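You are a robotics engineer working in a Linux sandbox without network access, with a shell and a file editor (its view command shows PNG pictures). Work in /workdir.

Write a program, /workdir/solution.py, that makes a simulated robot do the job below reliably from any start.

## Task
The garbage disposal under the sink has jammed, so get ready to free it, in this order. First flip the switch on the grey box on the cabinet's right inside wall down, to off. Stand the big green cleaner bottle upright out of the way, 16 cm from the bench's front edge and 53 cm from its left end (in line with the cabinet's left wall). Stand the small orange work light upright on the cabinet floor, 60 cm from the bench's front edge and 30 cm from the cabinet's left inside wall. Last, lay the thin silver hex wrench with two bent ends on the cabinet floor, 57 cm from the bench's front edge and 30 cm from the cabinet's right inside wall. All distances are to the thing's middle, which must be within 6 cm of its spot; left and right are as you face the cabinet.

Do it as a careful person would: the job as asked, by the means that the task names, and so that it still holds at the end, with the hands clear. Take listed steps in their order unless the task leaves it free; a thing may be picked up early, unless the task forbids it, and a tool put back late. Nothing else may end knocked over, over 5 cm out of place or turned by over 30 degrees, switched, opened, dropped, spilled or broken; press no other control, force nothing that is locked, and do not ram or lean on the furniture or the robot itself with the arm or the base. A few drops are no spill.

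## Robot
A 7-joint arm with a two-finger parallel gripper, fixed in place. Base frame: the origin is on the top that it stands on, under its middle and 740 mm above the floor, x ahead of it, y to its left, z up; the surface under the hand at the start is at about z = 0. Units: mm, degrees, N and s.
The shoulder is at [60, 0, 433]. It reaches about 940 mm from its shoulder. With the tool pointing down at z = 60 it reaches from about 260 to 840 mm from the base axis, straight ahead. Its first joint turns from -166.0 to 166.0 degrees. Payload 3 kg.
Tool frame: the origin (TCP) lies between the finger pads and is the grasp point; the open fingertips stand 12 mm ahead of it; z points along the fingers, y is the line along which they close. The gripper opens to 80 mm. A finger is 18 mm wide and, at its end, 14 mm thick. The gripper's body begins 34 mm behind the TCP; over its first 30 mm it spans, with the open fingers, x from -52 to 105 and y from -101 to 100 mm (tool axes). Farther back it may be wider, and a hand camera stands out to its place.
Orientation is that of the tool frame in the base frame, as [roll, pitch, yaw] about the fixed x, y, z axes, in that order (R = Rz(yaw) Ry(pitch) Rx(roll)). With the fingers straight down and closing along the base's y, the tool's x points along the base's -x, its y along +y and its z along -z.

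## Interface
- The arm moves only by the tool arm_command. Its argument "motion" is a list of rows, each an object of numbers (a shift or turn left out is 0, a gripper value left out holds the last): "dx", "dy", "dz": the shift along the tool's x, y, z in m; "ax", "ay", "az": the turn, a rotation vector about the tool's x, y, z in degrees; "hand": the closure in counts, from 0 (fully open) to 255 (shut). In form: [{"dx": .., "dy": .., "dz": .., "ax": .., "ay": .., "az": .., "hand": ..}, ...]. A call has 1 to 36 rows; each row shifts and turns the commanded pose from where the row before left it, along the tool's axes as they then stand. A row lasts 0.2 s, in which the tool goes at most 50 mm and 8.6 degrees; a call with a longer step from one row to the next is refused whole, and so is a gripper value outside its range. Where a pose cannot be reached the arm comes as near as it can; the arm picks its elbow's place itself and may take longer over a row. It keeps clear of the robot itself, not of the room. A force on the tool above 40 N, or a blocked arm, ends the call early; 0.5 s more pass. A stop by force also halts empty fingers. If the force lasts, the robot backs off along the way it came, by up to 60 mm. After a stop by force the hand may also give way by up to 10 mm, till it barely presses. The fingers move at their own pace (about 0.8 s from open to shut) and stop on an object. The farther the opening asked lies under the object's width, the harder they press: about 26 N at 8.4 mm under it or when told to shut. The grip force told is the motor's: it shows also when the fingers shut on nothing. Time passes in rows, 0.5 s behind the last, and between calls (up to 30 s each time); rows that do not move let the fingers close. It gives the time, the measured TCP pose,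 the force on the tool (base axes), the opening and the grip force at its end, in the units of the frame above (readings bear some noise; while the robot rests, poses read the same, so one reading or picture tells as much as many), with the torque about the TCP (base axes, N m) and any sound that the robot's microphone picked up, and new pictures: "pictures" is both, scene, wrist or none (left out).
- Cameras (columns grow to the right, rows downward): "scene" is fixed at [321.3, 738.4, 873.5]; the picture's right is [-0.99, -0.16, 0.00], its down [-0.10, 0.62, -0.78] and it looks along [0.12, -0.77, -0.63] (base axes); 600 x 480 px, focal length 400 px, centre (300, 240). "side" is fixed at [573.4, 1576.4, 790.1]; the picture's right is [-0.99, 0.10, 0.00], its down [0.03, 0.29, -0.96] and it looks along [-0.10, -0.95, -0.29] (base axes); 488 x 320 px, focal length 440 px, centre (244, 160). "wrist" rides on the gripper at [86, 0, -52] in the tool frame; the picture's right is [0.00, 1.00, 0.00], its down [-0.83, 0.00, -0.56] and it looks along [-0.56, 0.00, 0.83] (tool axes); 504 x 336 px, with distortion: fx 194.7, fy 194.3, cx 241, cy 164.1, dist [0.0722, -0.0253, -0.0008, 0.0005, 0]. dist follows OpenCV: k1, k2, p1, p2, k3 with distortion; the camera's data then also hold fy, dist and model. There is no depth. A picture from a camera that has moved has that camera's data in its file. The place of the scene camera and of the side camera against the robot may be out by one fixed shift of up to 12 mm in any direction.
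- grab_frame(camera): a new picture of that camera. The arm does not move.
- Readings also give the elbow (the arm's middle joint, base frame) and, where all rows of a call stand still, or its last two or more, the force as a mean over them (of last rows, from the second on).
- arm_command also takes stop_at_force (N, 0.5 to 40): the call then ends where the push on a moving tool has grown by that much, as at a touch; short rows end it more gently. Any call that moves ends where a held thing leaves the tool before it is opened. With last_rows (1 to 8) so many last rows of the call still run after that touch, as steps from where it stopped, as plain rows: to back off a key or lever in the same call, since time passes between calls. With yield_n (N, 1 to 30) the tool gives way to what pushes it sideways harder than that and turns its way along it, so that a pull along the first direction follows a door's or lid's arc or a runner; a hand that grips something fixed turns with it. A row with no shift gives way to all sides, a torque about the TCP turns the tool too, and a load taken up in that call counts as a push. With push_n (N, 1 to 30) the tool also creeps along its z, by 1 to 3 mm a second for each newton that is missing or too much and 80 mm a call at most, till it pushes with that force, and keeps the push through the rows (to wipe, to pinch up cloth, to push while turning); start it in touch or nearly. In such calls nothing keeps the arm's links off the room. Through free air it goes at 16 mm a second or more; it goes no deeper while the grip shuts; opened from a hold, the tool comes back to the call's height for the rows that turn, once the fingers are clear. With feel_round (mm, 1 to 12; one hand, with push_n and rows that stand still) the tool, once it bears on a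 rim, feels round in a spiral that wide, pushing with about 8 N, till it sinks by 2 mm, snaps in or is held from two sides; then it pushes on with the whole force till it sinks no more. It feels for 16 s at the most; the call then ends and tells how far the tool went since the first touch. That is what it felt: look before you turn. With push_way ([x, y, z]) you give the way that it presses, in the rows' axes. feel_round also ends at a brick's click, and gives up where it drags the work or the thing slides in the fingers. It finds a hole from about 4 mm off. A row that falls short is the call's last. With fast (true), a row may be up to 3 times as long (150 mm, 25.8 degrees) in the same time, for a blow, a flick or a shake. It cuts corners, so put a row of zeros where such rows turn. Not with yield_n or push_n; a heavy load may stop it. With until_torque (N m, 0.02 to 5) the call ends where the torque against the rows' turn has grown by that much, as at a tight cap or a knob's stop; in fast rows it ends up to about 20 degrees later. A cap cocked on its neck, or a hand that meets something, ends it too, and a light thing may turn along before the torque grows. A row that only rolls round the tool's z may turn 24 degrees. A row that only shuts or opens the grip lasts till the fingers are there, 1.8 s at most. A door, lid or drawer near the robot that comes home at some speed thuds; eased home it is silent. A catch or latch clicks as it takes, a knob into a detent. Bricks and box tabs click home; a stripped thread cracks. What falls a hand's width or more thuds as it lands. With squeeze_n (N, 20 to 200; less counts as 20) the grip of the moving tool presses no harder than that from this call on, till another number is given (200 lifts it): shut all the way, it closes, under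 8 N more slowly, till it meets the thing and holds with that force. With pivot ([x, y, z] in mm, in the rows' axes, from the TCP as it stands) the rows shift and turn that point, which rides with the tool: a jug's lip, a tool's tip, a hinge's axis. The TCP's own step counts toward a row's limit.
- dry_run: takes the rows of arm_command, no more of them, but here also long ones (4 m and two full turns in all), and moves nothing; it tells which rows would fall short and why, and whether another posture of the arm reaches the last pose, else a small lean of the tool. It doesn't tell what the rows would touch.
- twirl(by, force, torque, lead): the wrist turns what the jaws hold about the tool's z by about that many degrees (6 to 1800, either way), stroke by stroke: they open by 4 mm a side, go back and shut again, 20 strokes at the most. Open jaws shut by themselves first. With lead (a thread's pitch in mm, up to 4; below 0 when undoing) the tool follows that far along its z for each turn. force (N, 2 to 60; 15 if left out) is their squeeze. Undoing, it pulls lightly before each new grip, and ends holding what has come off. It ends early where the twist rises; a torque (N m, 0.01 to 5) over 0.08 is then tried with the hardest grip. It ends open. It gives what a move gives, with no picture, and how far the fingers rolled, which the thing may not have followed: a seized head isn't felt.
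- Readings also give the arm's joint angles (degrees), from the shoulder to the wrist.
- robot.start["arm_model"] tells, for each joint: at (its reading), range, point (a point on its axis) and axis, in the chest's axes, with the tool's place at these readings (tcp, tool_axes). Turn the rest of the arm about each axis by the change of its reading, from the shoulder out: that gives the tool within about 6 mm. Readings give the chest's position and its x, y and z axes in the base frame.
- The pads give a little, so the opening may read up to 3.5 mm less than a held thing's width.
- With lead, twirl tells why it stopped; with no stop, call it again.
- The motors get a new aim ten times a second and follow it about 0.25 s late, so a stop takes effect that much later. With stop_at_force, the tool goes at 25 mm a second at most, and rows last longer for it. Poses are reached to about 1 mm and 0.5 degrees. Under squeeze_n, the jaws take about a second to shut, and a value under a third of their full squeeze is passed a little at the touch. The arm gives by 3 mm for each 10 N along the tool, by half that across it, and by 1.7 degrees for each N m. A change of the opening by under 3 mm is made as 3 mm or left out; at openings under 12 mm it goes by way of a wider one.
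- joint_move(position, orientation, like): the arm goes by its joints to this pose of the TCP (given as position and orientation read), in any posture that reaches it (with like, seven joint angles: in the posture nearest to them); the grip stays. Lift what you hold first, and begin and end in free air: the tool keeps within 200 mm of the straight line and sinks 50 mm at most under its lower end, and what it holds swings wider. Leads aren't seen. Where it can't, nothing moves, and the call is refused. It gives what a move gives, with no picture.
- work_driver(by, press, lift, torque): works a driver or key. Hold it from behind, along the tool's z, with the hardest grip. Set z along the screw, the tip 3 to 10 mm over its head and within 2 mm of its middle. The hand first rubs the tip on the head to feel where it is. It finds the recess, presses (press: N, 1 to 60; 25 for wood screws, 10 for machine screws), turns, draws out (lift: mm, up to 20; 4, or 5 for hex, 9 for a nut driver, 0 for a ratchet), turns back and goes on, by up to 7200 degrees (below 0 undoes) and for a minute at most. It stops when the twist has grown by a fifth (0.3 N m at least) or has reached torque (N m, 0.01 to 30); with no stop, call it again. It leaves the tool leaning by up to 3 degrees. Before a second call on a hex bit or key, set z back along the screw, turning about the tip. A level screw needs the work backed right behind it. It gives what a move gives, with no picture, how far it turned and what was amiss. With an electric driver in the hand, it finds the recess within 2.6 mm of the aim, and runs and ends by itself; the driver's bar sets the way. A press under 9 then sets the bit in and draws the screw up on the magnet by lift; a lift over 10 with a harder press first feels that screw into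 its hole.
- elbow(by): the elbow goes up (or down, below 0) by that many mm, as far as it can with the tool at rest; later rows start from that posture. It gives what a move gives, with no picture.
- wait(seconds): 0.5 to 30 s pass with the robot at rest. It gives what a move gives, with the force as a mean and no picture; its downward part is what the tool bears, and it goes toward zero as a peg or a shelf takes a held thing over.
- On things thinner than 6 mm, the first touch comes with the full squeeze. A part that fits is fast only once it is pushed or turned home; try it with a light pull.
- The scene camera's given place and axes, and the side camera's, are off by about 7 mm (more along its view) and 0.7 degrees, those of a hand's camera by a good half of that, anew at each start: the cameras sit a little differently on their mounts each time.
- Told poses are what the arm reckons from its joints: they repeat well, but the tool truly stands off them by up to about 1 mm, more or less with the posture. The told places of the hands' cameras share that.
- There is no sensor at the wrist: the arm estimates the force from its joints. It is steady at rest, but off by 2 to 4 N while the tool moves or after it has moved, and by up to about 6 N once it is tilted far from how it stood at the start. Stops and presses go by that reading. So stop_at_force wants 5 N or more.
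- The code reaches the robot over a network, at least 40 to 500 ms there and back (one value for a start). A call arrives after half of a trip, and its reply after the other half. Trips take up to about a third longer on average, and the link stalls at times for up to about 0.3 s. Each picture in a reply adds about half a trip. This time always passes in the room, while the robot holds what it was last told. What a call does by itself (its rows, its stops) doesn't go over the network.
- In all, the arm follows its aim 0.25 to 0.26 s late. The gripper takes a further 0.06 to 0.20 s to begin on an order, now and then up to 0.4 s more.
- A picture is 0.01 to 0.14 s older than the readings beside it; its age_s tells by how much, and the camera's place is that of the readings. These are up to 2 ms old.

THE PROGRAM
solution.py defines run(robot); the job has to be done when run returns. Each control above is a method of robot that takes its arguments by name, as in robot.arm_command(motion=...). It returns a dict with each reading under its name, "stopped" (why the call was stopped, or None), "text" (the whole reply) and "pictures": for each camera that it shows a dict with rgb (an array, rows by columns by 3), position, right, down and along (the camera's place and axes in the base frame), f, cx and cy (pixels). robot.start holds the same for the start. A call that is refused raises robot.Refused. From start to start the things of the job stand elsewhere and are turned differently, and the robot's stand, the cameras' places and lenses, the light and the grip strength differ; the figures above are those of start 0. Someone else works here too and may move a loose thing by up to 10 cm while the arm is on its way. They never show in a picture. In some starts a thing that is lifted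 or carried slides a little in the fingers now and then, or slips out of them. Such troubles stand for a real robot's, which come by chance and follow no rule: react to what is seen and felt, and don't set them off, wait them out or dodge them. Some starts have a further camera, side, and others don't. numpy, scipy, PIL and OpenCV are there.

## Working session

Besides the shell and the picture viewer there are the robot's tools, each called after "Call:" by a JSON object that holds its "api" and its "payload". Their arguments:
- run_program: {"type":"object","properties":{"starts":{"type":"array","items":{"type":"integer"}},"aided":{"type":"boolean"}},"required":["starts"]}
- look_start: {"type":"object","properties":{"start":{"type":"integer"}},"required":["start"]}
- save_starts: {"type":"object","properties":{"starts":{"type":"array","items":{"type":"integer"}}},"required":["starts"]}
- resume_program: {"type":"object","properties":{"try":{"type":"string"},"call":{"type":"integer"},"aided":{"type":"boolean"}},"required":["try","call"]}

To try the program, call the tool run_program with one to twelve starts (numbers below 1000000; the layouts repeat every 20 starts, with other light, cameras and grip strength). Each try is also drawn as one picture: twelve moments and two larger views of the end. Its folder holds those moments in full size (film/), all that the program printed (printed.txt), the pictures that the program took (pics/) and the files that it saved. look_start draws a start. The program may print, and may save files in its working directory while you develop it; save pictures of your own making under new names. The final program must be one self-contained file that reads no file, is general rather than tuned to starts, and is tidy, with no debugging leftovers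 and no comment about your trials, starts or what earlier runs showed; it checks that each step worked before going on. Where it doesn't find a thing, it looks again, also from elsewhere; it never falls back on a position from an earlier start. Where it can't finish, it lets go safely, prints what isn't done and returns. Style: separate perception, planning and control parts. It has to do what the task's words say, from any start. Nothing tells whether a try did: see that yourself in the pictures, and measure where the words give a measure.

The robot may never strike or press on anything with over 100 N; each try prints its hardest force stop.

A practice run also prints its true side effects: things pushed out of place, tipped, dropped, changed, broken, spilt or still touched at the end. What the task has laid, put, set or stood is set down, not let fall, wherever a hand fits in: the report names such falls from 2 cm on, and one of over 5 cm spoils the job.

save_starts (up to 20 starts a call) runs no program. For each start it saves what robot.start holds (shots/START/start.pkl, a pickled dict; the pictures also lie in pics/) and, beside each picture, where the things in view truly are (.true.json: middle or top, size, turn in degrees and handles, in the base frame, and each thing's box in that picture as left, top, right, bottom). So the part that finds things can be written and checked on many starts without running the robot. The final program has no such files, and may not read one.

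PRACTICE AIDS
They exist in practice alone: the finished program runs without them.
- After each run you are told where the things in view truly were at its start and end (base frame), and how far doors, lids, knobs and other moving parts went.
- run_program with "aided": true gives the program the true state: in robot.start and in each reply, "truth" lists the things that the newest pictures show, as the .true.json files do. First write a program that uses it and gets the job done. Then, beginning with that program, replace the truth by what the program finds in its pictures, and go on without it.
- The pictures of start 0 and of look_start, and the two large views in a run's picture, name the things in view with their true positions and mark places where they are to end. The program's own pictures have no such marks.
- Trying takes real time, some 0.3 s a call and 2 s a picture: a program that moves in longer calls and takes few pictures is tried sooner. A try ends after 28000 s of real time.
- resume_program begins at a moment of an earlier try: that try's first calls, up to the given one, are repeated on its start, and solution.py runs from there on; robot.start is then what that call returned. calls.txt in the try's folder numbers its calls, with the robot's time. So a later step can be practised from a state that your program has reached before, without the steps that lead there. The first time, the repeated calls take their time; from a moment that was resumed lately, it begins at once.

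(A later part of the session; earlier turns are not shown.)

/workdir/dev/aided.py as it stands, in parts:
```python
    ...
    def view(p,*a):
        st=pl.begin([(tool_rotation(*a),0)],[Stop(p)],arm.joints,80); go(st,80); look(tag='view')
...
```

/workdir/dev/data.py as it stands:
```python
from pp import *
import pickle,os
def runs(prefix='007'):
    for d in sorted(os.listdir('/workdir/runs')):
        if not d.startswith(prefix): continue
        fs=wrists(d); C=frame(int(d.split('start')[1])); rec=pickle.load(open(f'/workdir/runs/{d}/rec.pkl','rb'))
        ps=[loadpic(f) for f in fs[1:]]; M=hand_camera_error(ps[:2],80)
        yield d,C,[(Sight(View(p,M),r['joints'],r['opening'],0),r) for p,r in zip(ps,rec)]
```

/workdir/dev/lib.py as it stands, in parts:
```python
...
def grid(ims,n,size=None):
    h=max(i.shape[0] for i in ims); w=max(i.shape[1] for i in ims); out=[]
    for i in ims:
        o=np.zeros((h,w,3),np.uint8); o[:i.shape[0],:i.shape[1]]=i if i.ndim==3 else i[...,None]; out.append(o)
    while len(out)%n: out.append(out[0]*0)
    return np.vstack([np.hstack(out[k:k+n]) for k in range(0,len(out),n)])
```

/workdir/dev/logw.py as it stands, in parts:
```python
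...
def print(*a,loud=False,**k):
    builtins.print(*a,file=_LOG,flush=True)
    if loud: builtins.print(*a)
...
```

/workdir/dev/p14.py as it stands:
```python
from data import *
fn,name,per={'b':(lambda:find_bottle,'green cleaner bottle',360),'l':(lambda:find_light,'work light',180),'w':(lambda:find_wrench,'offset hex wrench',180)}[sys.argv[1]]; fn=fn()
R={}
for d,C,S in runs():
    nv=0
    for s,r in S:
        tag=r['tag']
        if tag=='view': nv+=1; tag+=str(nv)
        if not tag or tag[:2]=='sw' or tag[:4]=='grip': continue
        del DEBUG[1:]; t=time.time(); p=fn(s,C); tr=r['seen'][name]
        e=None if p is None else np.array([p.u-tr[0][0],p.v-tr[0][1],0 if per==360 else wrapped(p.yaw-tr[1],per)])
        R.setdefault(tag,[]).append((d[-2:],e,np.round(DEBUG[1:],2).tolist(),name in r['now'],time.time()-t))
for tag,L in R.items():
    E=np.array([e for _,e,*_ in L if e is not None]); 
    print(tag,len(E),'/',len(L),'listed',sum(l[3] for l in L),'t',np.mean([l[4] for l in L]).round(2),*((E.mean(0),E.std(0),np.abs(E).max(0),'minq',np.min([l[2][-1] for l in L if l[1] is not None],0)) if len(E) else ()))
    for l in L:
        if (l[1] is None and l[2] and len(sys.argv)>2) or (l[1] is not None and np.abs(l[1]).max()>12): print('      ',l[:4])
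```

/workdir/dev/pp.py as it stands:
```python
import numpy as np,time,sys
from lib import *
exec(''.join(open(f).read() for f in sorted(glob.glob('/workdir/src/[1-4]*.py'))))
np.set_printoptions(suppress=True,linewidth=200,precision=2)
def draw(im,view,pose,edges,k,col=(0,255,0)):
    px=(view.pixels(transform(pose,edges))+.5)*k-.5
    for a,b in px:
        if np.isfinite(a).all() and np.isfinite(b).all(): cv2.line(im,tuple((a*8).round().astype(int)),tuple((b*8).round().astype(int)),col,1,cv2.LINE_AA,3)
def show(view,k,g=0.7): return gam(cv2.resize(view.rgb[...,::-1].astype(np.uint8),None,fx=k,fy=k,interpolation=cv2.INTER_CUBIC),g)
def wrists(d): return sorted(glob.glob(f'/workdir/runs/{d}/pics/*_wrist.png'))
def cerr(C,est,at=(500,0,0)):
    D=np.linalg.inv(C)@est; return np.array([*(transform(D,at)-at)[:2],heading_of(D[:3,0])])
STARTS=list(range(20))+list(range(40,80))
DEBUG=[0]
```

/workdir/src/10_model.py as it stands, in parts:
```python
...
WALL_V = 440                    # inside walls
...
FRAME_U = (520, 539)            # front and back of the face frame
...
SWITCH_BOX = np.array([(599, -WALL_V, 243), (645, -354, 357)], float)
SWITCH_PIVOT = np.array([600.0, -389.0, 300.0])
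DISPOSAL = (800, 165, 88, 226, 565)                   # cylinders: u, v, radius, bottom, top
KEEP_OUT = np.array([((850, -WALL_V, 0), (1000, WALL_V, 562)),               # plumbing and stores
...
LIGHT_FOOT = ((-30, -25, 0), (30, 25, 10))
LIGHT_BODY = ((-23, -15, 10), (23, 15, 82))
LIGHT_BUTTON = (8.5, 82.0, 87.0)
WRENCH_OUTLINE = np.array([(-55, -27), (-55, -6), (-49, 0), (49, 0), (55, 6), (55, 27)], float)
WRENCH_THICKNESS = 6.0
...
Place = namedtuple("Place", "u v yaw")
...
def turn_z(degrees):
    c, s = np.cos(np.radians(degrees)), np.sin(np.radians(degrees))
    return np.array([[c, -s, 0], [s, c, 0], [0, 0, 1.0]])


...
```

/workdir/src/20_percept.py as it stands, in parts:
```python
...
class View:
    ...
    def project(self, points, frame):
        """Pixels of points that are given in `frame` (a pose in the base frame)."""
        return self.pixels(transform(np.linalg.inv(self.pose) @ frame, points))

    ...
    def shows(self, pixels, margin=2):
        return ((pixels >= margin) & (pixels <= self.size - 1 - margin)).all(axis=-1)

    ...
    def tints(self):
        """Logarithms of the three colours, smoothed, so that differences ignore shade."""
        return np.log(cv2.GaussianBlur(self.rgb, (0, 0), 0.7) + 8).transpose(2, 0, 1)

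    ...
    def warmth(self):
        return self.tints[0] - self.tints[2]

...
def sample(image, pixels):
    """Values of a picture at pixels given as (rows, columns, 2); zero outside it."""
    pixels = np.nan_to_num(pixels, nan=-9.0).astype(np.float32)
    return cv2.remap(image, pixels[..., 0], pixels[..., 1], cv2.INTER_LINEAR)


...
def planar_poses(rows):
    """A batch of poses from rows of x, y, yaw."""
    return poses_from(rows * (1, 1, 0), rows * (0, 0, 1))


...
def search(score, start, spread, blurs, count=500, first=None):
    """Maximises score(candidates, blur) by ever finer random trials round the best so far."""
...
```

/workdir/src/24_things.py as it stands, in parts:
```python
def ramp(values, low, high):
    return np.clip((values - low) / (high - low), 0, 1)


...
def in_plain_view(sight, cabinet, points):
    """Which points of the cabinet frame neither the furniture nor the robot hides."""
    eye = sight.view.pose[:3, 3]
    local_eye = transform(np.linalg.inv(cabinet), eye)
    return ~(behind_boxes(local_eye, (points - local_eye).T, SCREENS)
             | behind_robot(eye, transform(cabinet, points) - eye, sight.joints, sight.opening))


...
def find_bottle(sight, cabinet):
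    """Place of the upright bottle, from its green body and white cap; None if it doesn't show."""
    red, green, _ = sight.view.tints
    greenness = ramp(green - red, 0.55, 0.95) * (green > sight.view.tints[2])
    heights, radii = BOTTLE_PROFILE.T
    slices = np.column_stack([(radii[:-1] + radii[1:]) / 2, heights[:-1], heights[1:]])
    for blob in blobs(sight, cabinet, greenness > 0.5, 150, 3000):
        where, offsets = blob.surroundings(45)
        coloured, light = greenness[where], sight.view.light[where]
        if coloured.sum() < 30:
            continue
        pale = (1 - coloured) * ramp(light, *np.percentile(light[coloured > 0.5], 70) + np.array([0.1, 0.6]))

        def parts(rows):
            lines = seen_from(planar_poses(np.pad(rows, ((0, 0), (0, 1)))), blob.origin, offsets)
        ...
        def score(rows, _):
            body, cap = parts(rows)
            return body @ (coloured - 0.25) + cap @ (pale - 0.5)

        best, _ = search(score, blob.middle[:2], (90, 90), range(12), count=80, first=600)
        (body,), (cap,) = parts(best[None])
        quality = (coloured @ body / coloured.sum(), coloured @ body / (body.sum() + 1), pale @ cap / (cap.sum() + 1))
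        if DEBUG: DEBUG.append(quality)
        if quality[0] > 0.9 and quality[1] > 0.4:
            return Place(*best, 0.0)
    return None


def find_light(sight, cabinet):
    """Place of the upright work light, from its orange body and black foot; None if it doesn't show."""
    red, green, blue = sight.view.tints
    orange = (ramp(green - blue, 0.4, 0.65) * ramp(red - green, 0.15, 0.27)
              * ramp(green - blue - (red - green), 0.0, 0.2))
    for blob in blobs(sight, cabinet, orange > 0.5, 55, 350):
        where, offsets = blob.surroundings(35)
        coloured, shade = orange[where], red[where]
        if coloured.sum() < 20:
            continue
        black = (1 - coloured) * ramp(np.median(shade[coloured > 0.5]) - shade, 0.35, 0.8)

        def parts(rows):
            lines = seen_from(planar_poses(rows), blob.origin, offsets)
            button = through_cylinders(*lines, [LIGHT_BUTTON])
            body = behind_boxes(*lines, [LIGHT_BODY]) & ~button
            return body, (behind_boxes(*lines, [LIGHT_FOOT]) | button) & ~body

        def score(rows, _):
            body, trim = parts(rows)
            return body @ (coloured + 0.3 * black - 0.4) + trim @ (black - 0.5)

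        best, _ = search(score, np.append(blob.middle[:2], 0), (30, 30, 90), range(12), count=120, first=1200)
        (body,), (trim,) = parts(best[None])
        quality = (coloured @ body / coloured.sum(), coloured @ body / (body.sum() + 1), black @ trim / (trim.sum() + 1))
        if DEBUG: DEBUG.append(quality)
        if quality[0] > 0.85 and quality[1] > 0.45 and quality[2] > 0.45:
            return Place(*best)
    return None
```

View /workdir/viz/a.png

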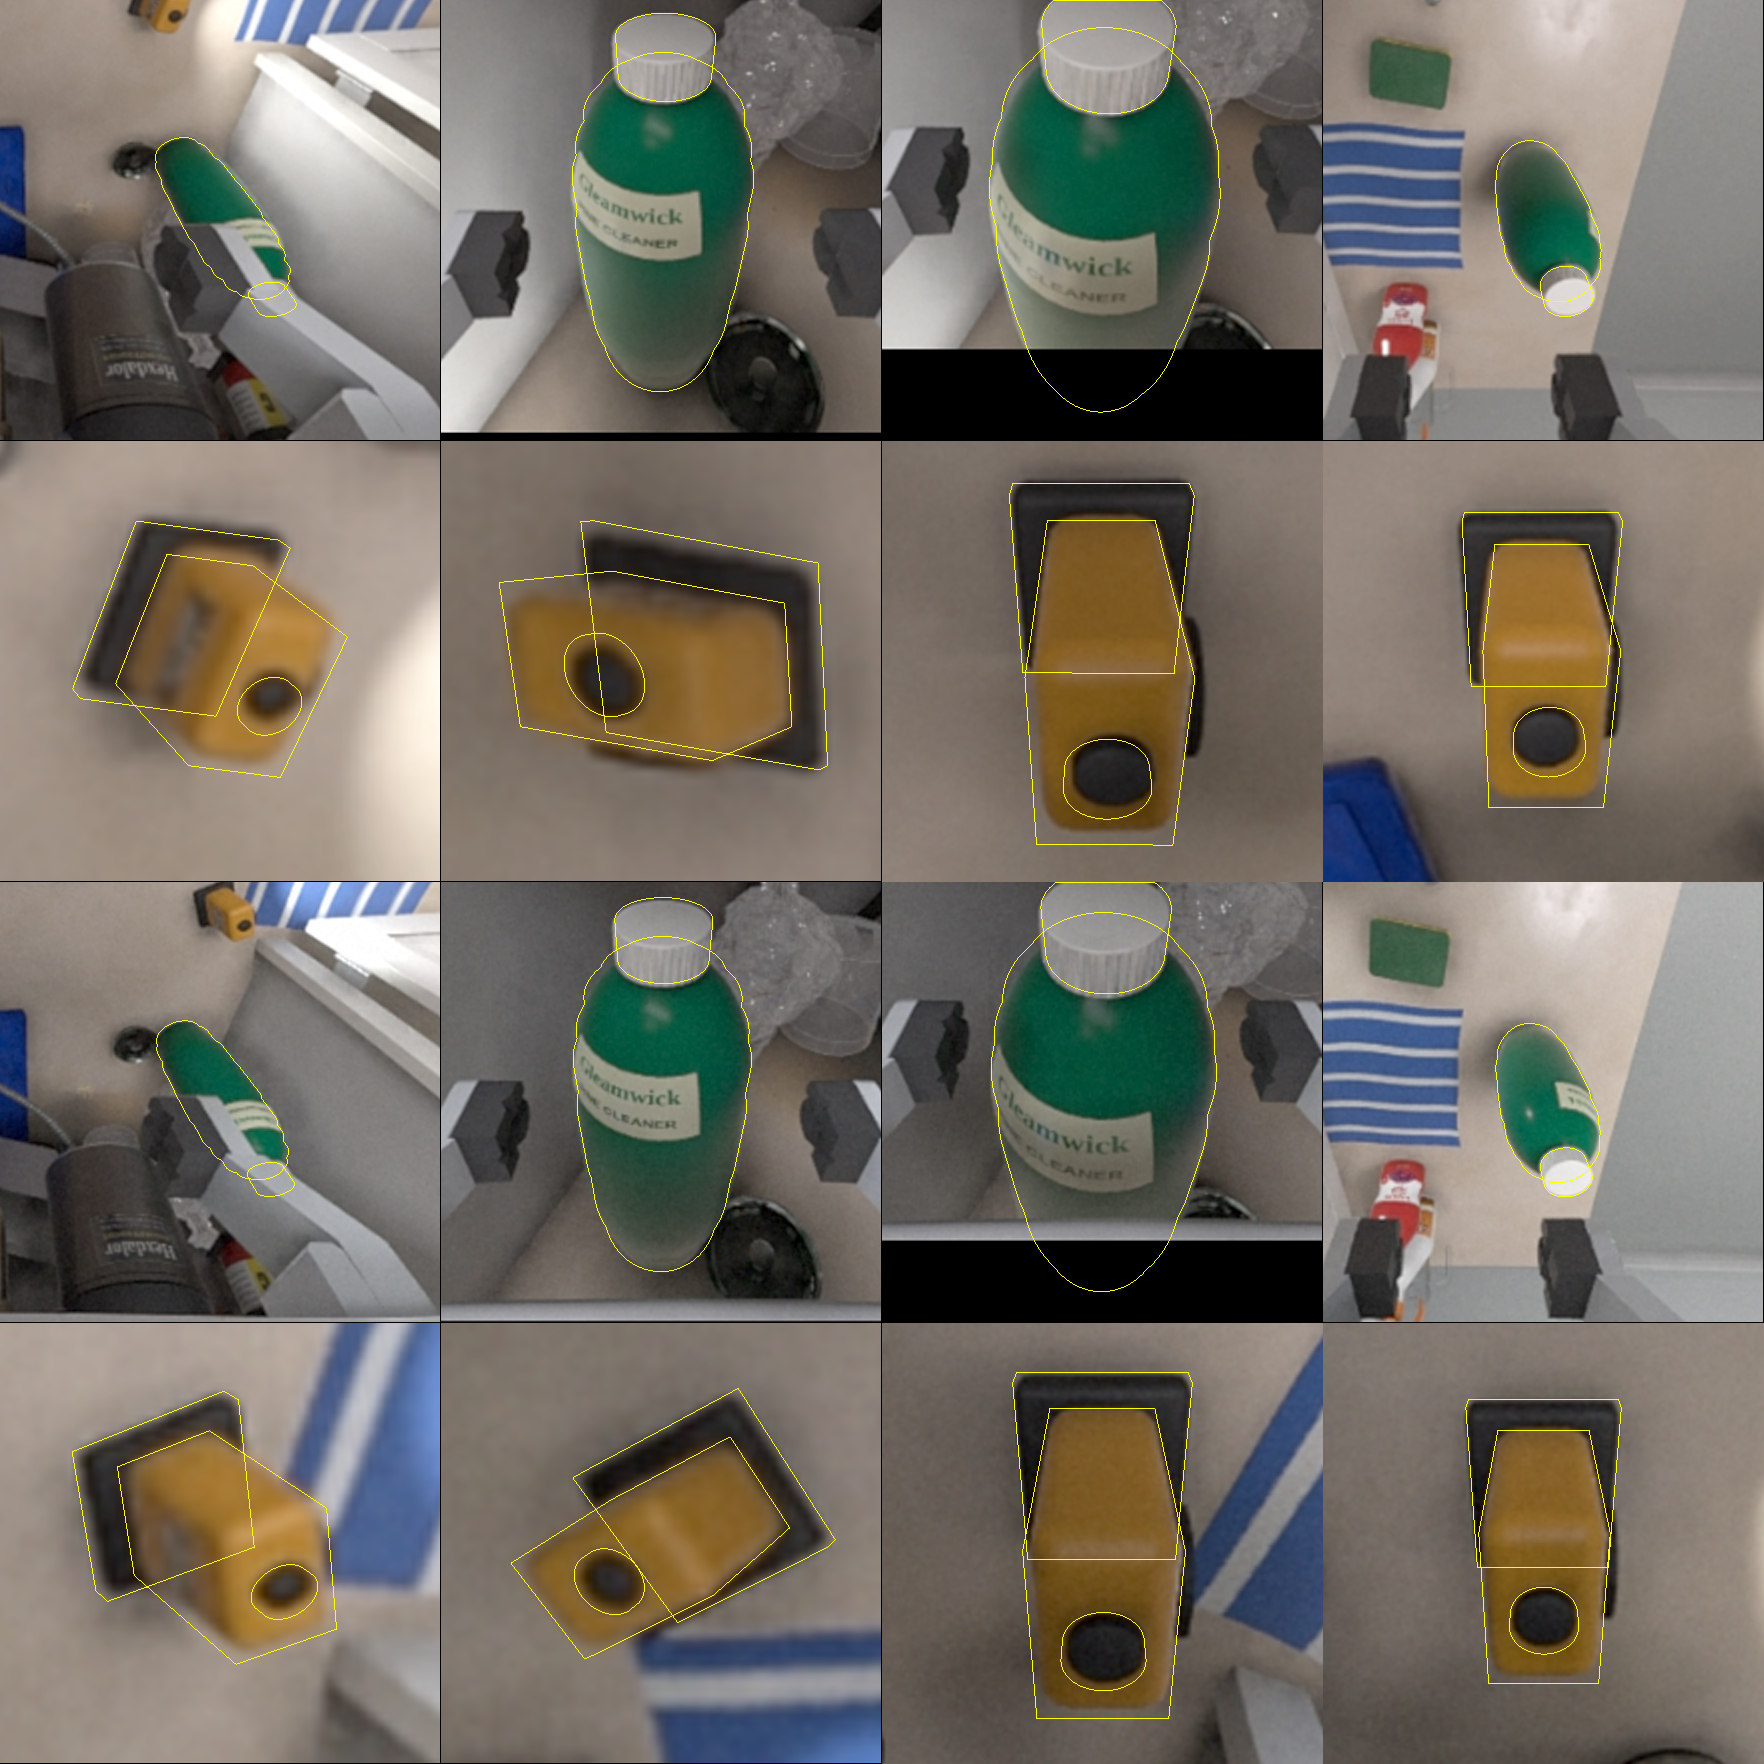

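```bash
cd /workdir && python - <<'E'
s=open('/workdir/src/10_model.py').read()
s=s.replace("((-23, -15, 10), (23, 15, 82))","((-23, -15, 10), (23, 15, 79))").replace("(8.5, 82.0, 87.0)","(7.5, 80.0, 85.0)")
s=s.replace("SWITCH_PIVOT = np.array([600.0, -389.0, 300.0])\n","""SWITCH_V = -389.0               # of the lever, which sticks out towards the front
LEVER_LENGTH, LEVER_THROW = 22.0, 25.0
LABEL_HEIGHT = 42.0             # of the white label, above the lever's pivot
""")
open('/workdir/src/10_model.py','w').write(s)
s=open('/workdir/src/24_things.py').read()
s=s.replace('''    red, green, _ = sight.view.tints
    greenness = ramp(green - red, 0.55, 0.95) * (green > sight.view.tints[2])
''','''    red, green, blue = sight.view.tints
    greenness = ramp(blue - red, 0.08, 0.35) * ramp(green - blue, 0.0, 0.12)
''').replace("greenness > 0.5, 150","(greenness > 0.5) & (green - red > 0.75), 150")
s=s.replace("quality[0] > 0.9 and quality[1] > 0.4","quality[0] > 0.75 and quality[1] > 0.35").replace("quality[0] > 0.85 and quality[1] > 0.45 and quality[2] > 0.45","quality[0] > 0.75 and quality[1] > 0.45 and quality[2] > 0.4")
s+='''

def stroke(a, b, count):
    return np.linspace(a, b, count + 2)[1:-1]


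def wrench_marks(hand):
    """Points on the wrench, part by part, and points just beside it. `hand` is 1, or -1 if flipped."""
    tip, knee, shaft = WRENCH_OUTLINE[::-1][:3] * (1, hand)
    half = [stroke((0, 0), shaft, 8), stroke(knee, tip, 8)]
    beside = np.concatenate([stroke((0, side), (42, side), 5) for side in (-11, 11)]
                            + [stroke(knee + (side, 4 * hand), tip + (side, 0), 3) for side in (-11, 11)]
                            + [[tip + (0, 12 * hand), shaft + (20, 0), shaft + (6, -13 * hand)]])
    return np.array(half + [-part for part in half]), np.concatenate([beside, -beside])


def thin_lines(sight, cabinet, corner, cell):
    """Top view of the bench that tells how much each cell looks like thin grey metal."""
    us, vs = np.arange(corner[0], 820, cell), np.arange(corner[1], 640, cell)
    points = np.stack(np.meshgrid(us, vs, [WRENCH_THICKNESS / 2]), axis=-1)[:, :, 0]
    pixels = sight.view.project(points, cabinet)
    coarse = points[::4, ::4]
    clear = in_plain_view(sight, cabinet, coarse.reshape(-1, 3)).reshape(coarse.shape[:2])
    clear = cv2.resize(np.uint8(clear), points.shape[1::-1]) * sight.view.shows(pixels)

    def standing_out(layer):
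        top = cv2.GaussianBlur(sample(layer, pixels), (0, 0), 0.8)
        background = cv2.medianBlur(np.uint8(np.clip(top * 80 + 100, 0, 255)), 15)
        return top - (background - np.float32(99.5)) / 80

    greyer, darker = -standing_out(sight.view.warmth), -standing_out(sight.view.light - 4.5)
    return clear * np.minimum(np.maximum(greyer / 0.25 + np.abs(darker) / 0.35, 0), 1).astype(np.float32)


def find_wrench(sight, cabinet):
    """Place of the flat wrench, from its Z shape; None if it doesn't show."""
    corner, cell, reach = np.array([40.0, -460.0]), 2.0, 40
    lines = thin_lines(sight, cabinet, corner, cell)
    smooth = cv2.GaussianBlur(lines, (0, 0), 1.0)
    guesses = []
    for hand, yaw in itertools.product((1, -1), range(0, 180, 6)):
        kernel = np.zeros((2 * reach + 1,) * 2, np.float32)
        for marks, sign in zip(wrench_marks(hand), (1, -1)):
            cells = np.round(marks.reshape(-1, 2) @ turn_z(yaw)[:2, :2].T / cell).astype(int) + reach
            np.add.at(kernel, (cells[:, 1], cells[:, 0]), sign / len(cells))
        _, value, _, where = cv2.minMaxLoc(cv2.filter2D(smooth, -1, kernel))
        guesses.append((value, hand, (*corner + cell * np.array(where), yaw)))

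    def contrast(rows, hand):
        poses = planar_poses(rows)

        def values(marks):
            points = marks.reshape(-1, 2) @ poses[:, :2, :2].transpose(0, 2, 1) + poses[:, None, :2, 3]
            return sample(smooth, (points - corner) / cell).reshape(len(rows), *marks.shape[:-1]).mean(axis=-1)

        on, beside = map(values, wrench_marks(hand))
        return (on.mean(axis=1) + on.min(axis=1)) / 2 - beside

    fits = [search(lambda rows, _: contrast(rows, hand), np.array(start), (8, 8, 8), range(8), count=100)
            for _, hand, start in sorted(guesses, reverse=True)[:6]]
    best, value = max(fits, key=lambda fit: fit[1])
    if DEBUG: DEBUG.append((value,))
    return Place(*best) if value > 0.22 else None
'''
open('/workdir/src/24_things.py','w').write(s)
E
cd dev && export OMP_NUM_THREADS=1 && ((python p14.py b v > o1.txt 2>&1; python p14.py l  > o2.txt 2>&1) & python p14.py w v > o3.txt 2>&1 ; wait; cat o1.txt o2.txt o3.txt)
```

```text
view1 10 / 10 listed 10 t 0.2 [8.57 4.24 0.  ] [5.45 4.34 0.  ] [17.52  9.69  0.  ] minq [0.99 0.61 0.  ]
       ('29', array([13.94,  9.25,  0.  ]), [[0.99, 0.66, 0.0]], True)
       ('34', array([17.52,  9.69,  0.  ]), [[0.99, 0.66, 0.0]], True)
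view2 10 / 10 listed 10 t 0.23 [14.47  1.38  0.  ] [4.77 2.96 0.  ] [25.58  7.13  0.  ] minq [0.98 0.73 0.  ]
       ('24', array([14.61,  2.36,  0.  ]), [[0.99, 0.86, 0.0]], True)
       ('28', array([25.58,  1.77,  0.  ]), [[0.98, 0.85, 0.0]], True)
       ('29', array([12.22,  4.36,  0.  ]), [[1.0, 0.82, 0.0]], True)
       ('31', array([16.09, -0.39,  0.  ]), [[0.99, 0.85, 0.0]], True)
       ('33', array([17.47,  7.13,  0.  ]), [[0.99, 0.82, 0.0]], True)
       ('36', array([17.76,  1.58,  0.  ]), [[0.99, 0.82, 0.0]], True)
hover cleaner bottle 12 / 12 listed 12 t 0.22 [-0.21 -0.26  0.  ] [1.74 1.05 0.  ] [3.08 1.96 0.  ] minq [1.   0.46 0.82]
near cleaner bottle 12 / 12 listed 12 t 0.21 [-0.65 -0.6   0.  ] [0.86 0.93 0.  ] [2.13 2.72 0.  ] minq [1.   0.5  0.99]
after cleaner bottle 10 / 10 listed 10 t 0.23 [ 0.12 -0.29  0.  ] [0.82 0.81 0.  ] [1.27 1.85 0.  ] minq [1.   0.45 0.99]
hover work light 0 / 12 listed 12 t 0.0
near work light 0 / 11 listed 11 t 0.0
after work light 0 / 10 listed 10 t 0.0
hover hex wrench 0 / 10 listed 9 t 0.0
near hex wrench 0 / 10 listed 9 t 0.0
after hex wrench 0 / 10 listed 9 t 0.0
view3 0 / 10 listed 10 t 0.0
view4 10 / 10 listed 10 t 0.23 [ 0.55 -0.9   0.  ] [2.53 2.65 0.  ] [5.54 5.74 0.  ] minq [1.   0.51 0.98]
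view1 10 / 10 listed 10 t 0.58 [-0.49 -0.45  1.2 ] [2.45 2.53 5.23] [4.52 6.21 9.97] minq [0.86 0.65 0.59]
view2 9 / 10 listed 10 t 0.52 [ 2.04 -1.62 -1.31] [1.95 2.21 1.81] [6.27 5.83 3.76] minq [0.92 0.69 0.75]
hover cleaner bottle 0 / 12 listed 12 t 0.01
near cleaner bottle 0 / 12 listed 12 t 0.01
after cleaner bottle 6 / 10 listed 10 t 0.45 [ 4.52 -1.55 -3.74] [5.58 1.79 4.05] [14.79  4.5   8.1 ] minq [0.93 0.53 0.58]
       ('28', array([14.79, -3.38,  3.67]), [[0.95, 0.71, 0.66]], True)
hover work light 12 / 12 listed 12 t 0.57 [ 0.16 -0.21  0.49] [0.85 1.2  1.88] [1.68 3.32 4.04] minq [0.97 0.74 0.86]
near work light 11 / 11 listed 11 t 0.57 [ 0.32 -0.05  0.13] [0.71 1.29 1.83] [1.44 3.29 4.1 ] minq [0.95 0.82 0.83]
after work light 10 / 10 listed 10 t 0.59 [-0.17 -0.51 -0.1 ] [0.58 1.04 1.75] [1.1  3.17 3.76] minq [0.97 0.73 0.84]
hover hex wrench 7 / 10 listed 10 t 0.31 [ 2.31 -0.46 12.04] [ 3.24  2.29 29.4 ] [ 6.32  4.29 82.51] minq [0.93 0.58 0.67]
       ('25', array([ 4.24, -2.87, 13.2 ]), [[1.0, 0.77, 0.97]], True)
       ('36', array([-4.74,  1.67, 82.51]), [[0.93, 0.58, 0.67]], True)
near hex wrench 1 / 10 listed 10 t 0.17 [-1.12 -3.19 -6.04] [0. 0. 0.] [1.12 3.19 6.04] minq [1.   0.79 0.9 ]
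after hex wrench 0 / 10 listed 10 t 0.04
view3 10 / 10 listed 10 t 0.39 [-1.22 -1.15 -1.3 ] [2.52 2.09 5.81] [ 5.    5.34 10.01] minq [0.89 0.7  0.55]
view4 6 / 10 listed 10 t 0.22 [ 1.57 -2.87 -0.08] [3.14 2.6  3.67] [6.57 7.79 6.43] minq [0.92 0.75 0.89]
view1 10 / 10 listed 10 t 1.55 [-1.33 -1.71 -0.26] [2.13 1.78 1.03] [3.98 5.32 2.41] minq [0.54]
view2 10 / 10 listed 10 t 1.54 [-20.35 524.73 -10.93] [54.31 41.94 63.37] [ 87.87 592.29  87.  ] minq [0.42]
       ('24', array([ 32.62, 545.45,  68.67]), [[0.4300000071525574]], True)
       ('25', array([ 28.96, 439.03, -11.98]), [[0.4399999976158142]], True)
       ('28', array([-71.96, 478.37, -13.3 ]), [[0.44999998807907104]], True)
       ('29', array([ 15.63, 592.29,  -7.62]), [[0.4399999976158142]], True)
       ('31', array([-71.16, 526.57,  71.08]), [[0.41999998688697815]], True)
       ('32', array([-60.87, 568.86, -79.14]), [[0.4399999976158142]], True)
       ('33', array([ 44.93, 495.86,  87.  ]), [[0.41999998688697815]], True)
       ('34', array([ 43.2 , 539.97, -85.64]), [[0.44999998807907104]], True)
       ('35', array([-77.02, 533.53, -53.75]), [[0.4399999976158142]], True)
       ('36', array([-87.87, 527.41, -84.59]), [[0.4300000071525574]], True)
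hover cleaner bottle 4 / 12 listed 12 t 1.44 [359.28 282.05  27.68] [27.52 46.25 18.48] [388.88 328.63  55.37] minq [0.22]
       ('24', array([367.26, 328.63,  12.81]), [[0.25]], True)
       ('25', None, [[0.10000000149011612]], True)
       ('25', None, [[0.1899999976158142]], True)
       ('28', None, [[0.20999999344348907]], True)
       ('29', None, [[0.12999999523162842]], True)
       ('29', None, [[0.14000000059604645]], True)
       ('31', array([366.81, 313.66,   9.12]), [[0.2199999988079071]], True)
       ('32', None, [[0.14000000059604645]], True)
       ('33', array([388.88, 277.08,  33.41]), [[0.27000001072883606]], True)
       ('34', None, [[0.20000000298023224]], True)
       ('35', array([314.19, 208.81,  55.37]), [[0.25999999046325684]], True)
       ('36', None, [[0.20999999344348907]], True)
near cleaner bottle 5 / 12 listed 12 t 1.37 [388.05 308.69 -19.2 ] [13.98 50.79 52.01] [402.48 361.49  87.18] minq [0.22]
       ('24', array([367.93, 318.92,  19.83]), [[0.25999999046325684]], True)
       ('25', array([400.61, 215.35, -87.18]), [[0.25999999046325684]], True)
       ('25', None, [[0.20999999344348907]], True)
       ('28', None, [[0.07999999821186066]], True)
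       ('29', None, [[0.09000000357627869]], True)
       ('29', array([375.04, 361.49, -78.17]), [[0.23000000417232513]], True)
       ('31', None, [[0.07999999821186066]], True)
       ('32', array([402.48, 344.28,  20.3 ]), [[0.2199999988079071]], True)
       ('33', None, [[0.07999999821186066]], True)
       ('34', None, [[0.09000000357627869]], True)
       ('35', array([394.21, 303.42,  29.21]), [[0.25999999046325684]], True)
       ('36', None, [[0.20999999344348907]], True)
after cleaner bottle 10 / 10 listed 10 t 1.35 [-41.59 258.4    4.33] [ 65.98 224.16  44.96] [131.65 555.33  83.97] minq [0.44]
       ('24', array([-109.88,  516.41,  -45.15]), [[0.4399999976158142]], True)
       ('25', array([ 54.94, 390.11,  83.97]), [[0.44999998807907104]], True)
       ('29', array([-113.87,  555.33,   61.79]), [[0.44999998807907104]], True)
       ('33', array([ -1.86, 266.22, -81.37]), [[0.4699999988079071]], True)
       ('35', array([-131.65,  372.18,   29.33]), [[0.5699999928474426]], True)
       ('36', array([-123.84,  483.24,   -1.91]), [[0.49000000953674316]], True)
hover work light 12 / 12 listed 12 t 1.32 [ -8.64 212.87 -25.59] [ 49.74 158.47  55.55] [ 93.28 405.41  85.91] minq [0.31]
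       ('24', array([-72.98, 319.03,  72.38]), [[0.4399999976158142]], True)
       ('25', array([-90.05, -27.1 , -81.86]), [[0.3100000023841858]], True)
       ('28', array([ 39.76, 405.41,  65.61]), [[0.550000011920929]], True)
       ('29', array([ 38.95, 360.88,  12.57]), [[0.44999998807907104]], True)
       ('34', array([ 65.04, 311.88, -78.06]), [[0.4399999976158142]], True)
       ('35', array([ -0.78, 297.37, -49.73]), [[0.41999998688697815]], True)
       ('36', array([-93.28, 301.37, -85.91]), [[0.41999998688697815]], True)
       ('36', array([ 28.03, 291.48, -77.17]), [[0.4300000071525574]], True)
       ('36', array([-18.18, 294.15, -81.15]), [[0.3700000047683716]], True)
near work light 11 / 11 listed 11 t 1.33 [ -1.13 168.85 -25.44] [ 29.76 139.65  45.17] [ 65.41 315.5   85.63] minq [0.38]
       ('24', array([ 48.02, 314.24,  75.11]), [[0.4699999988079071]], True)
       ('28', array([ 17.07, 243.49, -13.31]), [[0.47999998927116394]], True)
       ('29', array([-46.04, 102.54, -30.51]), [[0.5799999833106995]], True)
       ('34', array([-65.41, 315.5 , -85.63]), [[0.4699999988079071]], True)
       ('35', array([ -1.26, 298.71, -52.02]), [[0.47999998927116394]], True)
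       ('36', array([  0.55, 292.17, -81.29]), [[0.3799999952316284]], True)
       ('36', array([ 26.48, 292.25, -77.7 ]), [[0.5699999928474426]], True)
after work light 10 / 10 listed 10 t 1.36 [ 96.88 150.56  12.01] [ 98.52 137.83  57.45] [251.97 342.44  86.89] minq [0.26]
       ('24', array([ 64.14, 313.07,  80.16]), [[0.33000001311302185]], True)
       ('28', array([101.59, 292.84,  69.2 ]), [[0.3199999928474426]], True)
       ('31', array([228.61,  33.59,  62.07]), [[0.30000001192092896]], True)
       ('32', array([-47.74,  62.44,  86.89]), [[0.33000001311302185]], True)
       ('33', array([251.97,  54.24, -81.94]), [[0.25999999046325684]], True)
       ('34', array([ 65.89, 313.4 , -65.22]), [[0.5099999904632568]], True)
       ('35', array([215.72,  96.87, -29.35]), [[0.25999999046325684]], True)
       ('36', array([ 87.14, 342.44,  -0.47]), [[0.3799999952316284]], True)
hover hex wrench 10 / 10 listed 10 t 1.36 [ 0.45 -0.5   0.48] [1.   2.27 0.7 ] [1.33 4.06 1.46] minq [0.46]
near hex wrench 10 / 10 listed 10 t 1.41 [ 0.6  -0.71  0.55] [1.2  2.38 1.07] [2.24 5.18 1.86] minq [0.45]
after hex wrench 10 / 10 listed 10 t 1.42 [-0.19 -0.23  0.04] [1.13 1.49 0.74] [3.07 2.94 1.29] minq [0.64]
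view3 10 / 10 listed 10 t 1.44 [-1.73 -1.36  0.04] [2.86 1.74 1.06] [6.97 4.54 2.83] minq [0.52]
view4 10 / 10 listed 10 t 1.45 [-189.44  746.78   23.48] [47.82  3.03 55.6 ] [251.82 752.64  87.22] minq [0.42]
       ('24', array([-149.75,  746.94,   73.27]), [[0.4399999976158142]], True)
       ('25', array([-152.03,  743.83,  -13.15]), [[0.4399999976158142]], True)
       ('28', array([-247.27,  743.22,   34.84]), [[0.4399999976158142]], True)
       ('29', array([-250.45,  752.64,    9.18]), [[0.4399999976158142]], True)
       ('31', array([-242.21,  747.73,   70.96]), [[0.41999998688697815]], True)
       ('32', array([-149.68,  746.82,   59.04]), [[0.4399999976158142]], True)
       ('33', array([-151.43,  746.52,  -87.22]), [[0.4399999976158142]], True)
       ('34', array([-149.96,  745.81,   64.16]), [[0.4399999976158142]], True)
       ('35', array([-251.82,  751.24,  -55.43]), [[0.4399999976158142]], True)
       ('36', array([-149.86,  743.06,   79.18]), [[0.4300000071525574]], True)
```

```bash
cd /workdir && python - <<'E'
s=open('/workdir/src/24_things.py').read()
s=s[:s.index('def thin_lines')]+'''def top_view(sight, cabinet, corner, cell):
    """Two maps of the bench: how much each cell looks like thin grey metal, and like anything but bench."""
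    us, vs = np.arange(corner[0], 820, cell), np.arange(corner[1], 640, cell)
    points = np.stack(np.meshgrid(us, vs, [WRENCH_THICKNESS / 2]), axis=-1)[:, :, 0]
    pixels = sight.view.project(points, cabinet)
    coarse = points[::4, ::4]
    clear = in_plain_view(sight, cabinet, coarse.reshape(-1, 3)).reshape(coarse.shape[:2])
    clear = (cv2.resize(np.uint8(clear), points.shape[1::-1]) > 0) & sight.view.shows(pixels)

    def split(layer):
        top = cv2.GaussianBlur(sample(layer, pixels), (0, 0), 0.8)
        ground = (cv2.medianBlur(np.uint8(np.clip(top * 80 + 100, 0, 255)), 15) - np.float32(99.5)) / 80
        return ground, top - ground

    (warmth, warmer), (_, brighter) = split(sight.view.warmth), split(sight.view.light - 4.5)
    usual = np.percentile(warmth[clear], 65) if clear.any() else 0
    bench = clear * ramp(-np.abs(warmth - usual), -0.3, -0.18)
    metal = bench * ramp(np.abs(brighter) / 0.35 - warmer / 0.25, 0, 1) * ramp(warmth + warmer - usual, -0.6, -0.4)
    busy = np.maximum(1 - bench, ramp(np.abs(brighter) / 0.35 + np.abs(warmer) / 0.25, 0, 1))
    return [cv2.GaussianBlur(np.float32(each), (0, 0), 1.0) for each in (metal, busy)]


def find_wrench(sight, cabinet):
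    """Place of the flat wrench, from its Z shape; None if it doesn't show."""
    corner, cell, reach = np.array([40.0, -460.0]), 2.0, 40
    maps = top_view(sight, cabinet, corner, cell)

    def response(image, marks, yaw):
        kernel = np.zeros((2 * reach + 1,) * 2, np.float32)
        cells = np.round(marks.reshape(-1, 2) @ turn_z(yaw)[:2, :2].T / cell).astype(int) + reach
        np.add.at(kernel, (cells[:, 1], cells[:, 0]), 1 / len(cells))
        return cv2.filter2D(image, -1, kernel)

    guesses = []
    for hand, yaw in itertools.product((1, -1), range(0, 180, 6)):
        on, beside = (response(image, marks, yaw) for image, marks in zip(maps, wrench_marks(hand)))
        _, value, _, where = cv2.minMaxLoc(on - beside)
        guesses.append((value, hand, (*corner + cell * np.array(where), yaw)))

    def contrast(rows, hand):
        poses = planar_poses(rows)

        def values(image, marks):
            points = marks.reshape(-1, 2) @ poses[:, :2, :2].transpose(0, 2, 1) + poses[:, None, :2, 3]
            return sample(image, (points - corner) / cell).reshape(len(rows), *marks.shape[:-1]).mean(axis=-1)

        on, beside = map(values, maps, wrench_marks(hand))
        return (on.mean(axis=1) + on.min(axis=1)) / 2 - beside

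    fits = [search(lambda rows, _: contrast(rows, hand), np.array(start), (8, 8, 8), range(8), count=100)
            for _, hand, start in sorted(guesses, reverse=True)[:6]]
    best, value = max(fits, key=lambda fit: fit[1])
    if DEBUG: DEBUG.append((float(value),))
    return Place(*best) if value > 0.22 else None
'''
open('/workdir/src/24_things.py','w').write(s)
s=open('/workdir/dev/p14.py').read()
s=s.replace("    for l in L:\n","    print('      q',sorted(l[2][-1][0] for l in L if l[2])) if sys.argv[1]=='w' else 0\n    for l in L:\n")
open('/workdir/dev/p14.py','w').write(s)
E
cd dev && export OMP_NUM_THREADS=1 && python p14.py w
```

```text
view1 10 / 10 listed 10 t 2.21 [-1.38 -1.69 -0.28] [2.13 1.78 1.03] [3.98 5.28 2.45] minq [0.51]
      q [0.51, 0.57, 0.59, 0.63, 0.64, 0.7, 0.7, 0.75, 0.77, 0.8]
view2 0 / 10 listed 10 t 2.14
      q [0.03, 0.04, 0.04, 0.04, 0.04, 0.06, 0.06, 0.06, 0.06, 0.1]
hover cleaner bottle 0 / 12 listed 12 t 2.18
      q [-0.04, -0.03, -0.02, -0.0, 0.0, 0.01, 0.03, 0.05, 0.06, 0.08, 0.1, 0.1]
near cleaner bottle 0 / 12 listed 12 t 2.12
      q [-0.06, -0.06, -0.02, -0.02, -0.01, -0.01, -0.0, 0.01, 0.03, 0.03, 0.03, 0.05]
after cleaner bottle 4 / 10 listed 10 t 2.2 [ 2.59  0.13 -0.9 ] [4.42 2.09 1.33] [8.98 2.86 3.13] minq [0.55]
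      q [0.01, 0.01, 0.03, 0.05, 0.05, 0.1, 0.55, 0.67, 0.68, 0.82]
hover work light 5 / 12 listed 12 t 2.2 [-18.26  -4.89 -15.63] [35.78 11.16 33.17] [89.82 27.06 81.62] minq [0.26]
      q [-0.02, -0.0, -0.0, 0.06, 0.06, 0.08, 0.15, 0.26, 0.28, 0.56, 0.61, 0.78]
       ('25', array([-89.82, -27.06, -81.62]), [[0.28]], True)
near work light 4 / 11 listed 11 t 2.15 [92.41 53.9  -8.1 ] [159.54  92.37  12.4 ] [368.74 213.85  29.41] minq [0.31]
      q [-0.02, 0.0, 0.04, 0.08, 0.08, 0.14, 0.2, 0.31, 0.5, 0.59, 0.78]
       ('34', array([368.74, 213.85, -29.41]), [[0.31]], True)
after work light 2 / 10 listed 10 t 2.21 [ 0.82 -1.69 -0.6 ] [0.29 3.71 0.5 ] [1.11 5.4  1.1 ] minq [0.53]
      q [-0.0, 0.04, 0.05, 0.06, 0.06, 0.07, 0.08, 0.21, 0.53, 0.61]
hover hex wrench 10 / 10 listed 10 t 2.12 [ 0.5  -0.54  0.45] [1.02 2.33 0.93] [1.53 4.05 1.95] minq [0.43]
      q [0.43, 0.46, 0.49, 0.58, 0.61, 0.61, 0.63, 0.69, 0.74, 0.75]
near hex wrench 10 / 10 listed 10 t 2.11 [ 0.66 -0.66  0.96] [1.21 2.79 1.01] [2.31 5.67 2.62] minq [0.41]
      q [0.41, 0.43, 0.51, 0.52, 0.53, 0.57, 0.58, 0.65, 0.66, 0.66]
after hex wrench 10 / 10 listed 10 t 2.12 [-0.18 -0.29  0.14] [1.15 1.51 0.83] [3.19 2.94 1.26] minq [0.59]
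      q [0.59, 0.65, 0.66, 0.67, 0.7, 0.74, 0.75, 0.75, 0.76, 0.79]
view3 10 / 10 listed 10 t 2.09 [-1.76 -1.41  0.07] [2.87 1.81 1.03] [7.02 4.85 2.76] minq [0.51]
      q [0.51, 0.51, 0.54, 0.59, 0.62, 0.65, 0.76, 0.76, 0.81, 0.82]
view4 0 / 10 listed 10 t 2.09
      q [0.02, 0.03, 0.06, 0.06, 0.06, 0.07, 0.07, 0.07, 0.07, 0.1]
```

```bash
cd /workdir && python - <<'E'
s=open('/workdir/src/24_things.py').read()
s=s.replace('''def top_view(sight, cabinet, corner, cell):''','''def top_view(sight, cabinet, corner, far_corner, cell):''')
s=s.replace("us, vs = np.arange(corner[0], 820, cell), np.arange(corner[1], 640, cell)","us, vs = map(np.arange, corner, far_corner, (cell, cell))")
s=s.replace('''def find_wrench(sight, cabinet):
    """Place of the flat wrench, from its Z shape; None if it doesn't show."""
    corner, cell, reach = np.array([40.0, -460.0]), 2.0, 40
    maps = top_view(sight, cabinet, corner, cell)
''','''def find_wrench(sight, cabinet, near=None):
    """Place of the flat wrench, from its Z shape; None if it doesn't show."""
    corner, far_corner = np.array([(20, -WALL_V), (820, 640)] if near is None else
                                  [np.subtract(near[:2], 200), np.add(near[:2], 200)], float)
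    cell, reach = 2.0, 40
    maps = top_view(sight, cabinet, corner, far_corner, cell)
''').replace("value > 0.22","value > 0.33")
s+='''

def brightest_mark(view, cabinet, places, mark, flanks):
    """Where a bright mark stands out most from all its flanks, and by how much (log of brightness)."""
    light = cv2.GaussianBlur(view.light, (0, 0), 0.7)

    def level(points):
        pixels = view.project(places[:, None] + points, cabinet)
        return np.where(view.shows(pixels), sample(light, pixels), np.nan).mean(axis=1)

    contrast = np.nan_to_num(level(mark) - np.max([level(flank) for flank in flanks], axis=0), nan=-1)
    return places[contrast.argmax()], contrast.max()


def switch_places(u_range, z_range, step):
    return np.stack(np.meshgrid(np.arange(*u_range, step), [SWITCH_V], np.arange(*z_range, step)),
                    axis=-1).reshape(-1, 3)


def find_switch(sight, cabinet):
    """Pivot of the switch on the right wall, from the white label above it; None if it doesn't show."""
    places = switch_places((FRAME_U[1] + 10, 850), (120, 480), 2.0)
    row = stroke((0, -26, LABEL_HEIGHT), (0, 26, LABEL_HEIGHT), 6)
    label = np.concatenate([row + (0, 0, z) for z in (-4, 0, 4)])
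    flanks = [row + (0, 0, 13), row - (0, 0, 13), *(np.array([(0, v, LABEL_HEIGHT)]) for v in (-34, 34))]
    pivot, contrast = brightest_mark(sight.view, cabinet, places[in_plain_view(sight, cabinet, places)], label, flanks)
    if DEBUG: DEBUG.append((float(contrast),))
    return pivot if contrast > 0.25 else None


def read_switch(sight, cabinet, near):
    """Pivot of the pale lever, seen from its side, and whether it is up; None if it doesn't show."""
    places = switch_places(near[0] + np.array([-20, 20]), near[2] + np.array([-20, 20]), 0.5)
    fits = []
    for tilt in np.radians([LEVER_THROW, -LEVER_THROW]):
        along, across = np.array([-np.cos(tilt), 0, np.sin(tilt)]), np.array([np.sin(tilt), 0, np.cos(tilt)])
        axis = stroke(3 * along, (LEVER_LENGTH + 2) * along, 8)
        lever = np.concatenate([axis + side * across for side in (-1.5, 0, 1.5)])
        flanks = [axis + 6 * across, axis - 6 * across, (LEVER_LENGTH + 3) * along[None]]
        fits.append(brightest_mark(sight.view, cabinet, places, lever, flanks))
    up = fits[0][1] > fits[1][1]
    pivot, contrast = fits[0 if up else 1]
    if DEBUG: DEBUG.append([float(f[1]) for f in fits])
    return (pivot, up) if contrast > 0.15 else None
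'''
open('/workdir/src/24_things.py','w').write(s)
E
cat > dev/p16.py <<'E'
from data import *
for d,C,S in runs():
    out=[]
    for s,r in S:
        del DEBUG[1:]
        if r['tag']=='view': p=find_switch(s,C); out.append(f'{p} {DEBUG[1][0]:.2f}')
        if r['tag'][:2]=='sw': p=read_switch(s,C,np.array([603,-389,297.])); out.append(f'{p and p[0][::2]} {p and int(p[1])} {np.round(DEBUG[1],2)}')
    print(d[-2:],' | '.join(out))
E
cd dev && export OMP_NUM_THREADS=1 && time python p16.py
```

```text
24 [ 597. -389.  302.] 0.54 | None -1.00 | [597.  302.5] 1 [0.37 0.1 ] | [596.  302.5] 1 [0.42 0.26] | [595.5 300. ] 0 [0.22 0.66] | [596.  300.5] 0 [0.15 0.67] | [ 597. -389.  302.] 0.60 | None -1.00
25 [ 591. -389.  300.] 0.59 | None -1.00 | [597.  301.5] 1 [0.34 0.12] | [598. 302.] 1 [0.29 0.1 ] | [596. 300.] 0 [0.12 0.58] | [597.  299.5] 0 [0.16 0.63] | [ 591. -389.  300.] 0.57 | None -1.00
28 [ 591. -389.  304.] 0.58 | None -1.00 | [597.5 303. ] 1 [0.37 0.16] | [598. 302.] 1 [0.32 0.15] | [597. 301.] 0 [0.16 0.6 ] | [597. 301.] 0 [0.14 0.65] | [ 591. -389.  304.] 0.59 | None -1.00
29 [ 599. -389.  302.] 0.61 | None -1.00 | [596. 302.] 1 [0.31 0.07] | [595.5 302.5] 1 [0.31 0.23] | [595. 300.] 0 [0.16 0.56] | [595.5 300.5] 0 [0.14 0.6 ] | [ 597. -389.  302.] 0.48 | None -1.00
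31 [ 593. -389.  302.] 0.42 | None -1.00 | [597.5 299.5] 1 [0.17 0.07] | [598.5 311. ] 1 [0.21 0.14] | [598.  298.5] 0 [0.18 0.33] | [598.  299.5] 0 [0.1 0.3] | [ 593. -389.  302.] 0.34 | None -1.00
32 [ 595. -389.  298.] 0.45 | None -1.00 | [597.  301.5] 1 [0.33 0.12] | [597.5 301.5] 1 [0.33 0.15] | [597.  300.5] 0 [0.14 0.6 ] | [597.  300.5] 0 [0.15 0.65] | [ 595. -389.  300.] 0.58 | None -1.00
33 [ 593. -389.  306.] 0.55 | None -1.00 | [597. 302.] 1 [0.31 0.1 ] | [598. 302.] 1 [0.29 0.17] | [596.5 300.5] 0 [0.13 0.52] | [597. 301.] 0 [0.15 0.6 ] | [ 599. -389.  302.] 0.58 | None -1.00
34 [ 591. -389.  304.] 0.58 | None -1.00 | [597.5 302.5] 1 [0.35 0.11] | [597.5 303. ] 1 [0.37 0.2 ] | [597. 301.] 0 [0.19 0.55] | [597.  301.5] 0 [0.14 0.59] | [ 591. -389.  304.] 0.59 | None -1.00
35 [ 597. -389.  302.] 0.56 | None -1.00 | [596.5 300.5] 1 [0.3 0.1] | [598. 301.] 1 [0.29 0.15] | [596.5 299. ] 0 [0.13 0.58] | [596.5 299.5] 0 [0.15 0.62] | [ 597. -389.  302.] 0.57 | None -1.00
36 [ 595. -389.  302.] 0.45 | None -1.00 | [597.5 300.5] 1 [0.22 0.05] | [599.5 310.5] 1 [0.23 0.12] | [594.5 298.5] 0 [0.15 0.26] | [597.5 299.5] 0 [0.12 0.3 ] | [ 595. -389.  302.] 0.42 | None -1.00
real	0m25.161s
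user	0m22.108s
sys	0m3.097s
```

```bash
cd /workdir/dev && cat > p17.py <<'E'
from data import *
ims=[]
for d,C,S in runs():
    if d[-2:] not in('24','31','36'): continue
    for tag in('sw0','sw1','sw3'):
        s=[s for s,r in S if r['tag']==tag][0]
        U,Z=np.meshgrid(np.arange(560,660,.33),np.arange(370,230,-.33)); px=s.view.project(np.dstack([U,0*U-389,Z]),C)
        im=gam(sample(s.view.rgb[...,::-1].astype(np.uint8),px),0.6)
        for t in(25,-25): cv2.line(im,(int(40/.33),int(70/.33)),(int((40-22*np.cos(np.radians(t)))/.33),int((70-22*np.sin(np.radians(t)))/.33)),(0,0,255))
        y=sample(s.view.tints[1]-s.view.tints[2],px); ims+=[im,np.uint8(np.clip(128+500*y,0,255))]
cv2.imwrite('../viz/a.png',grid(ims,6))
E
python p17.py
```

```text
(no output)
```

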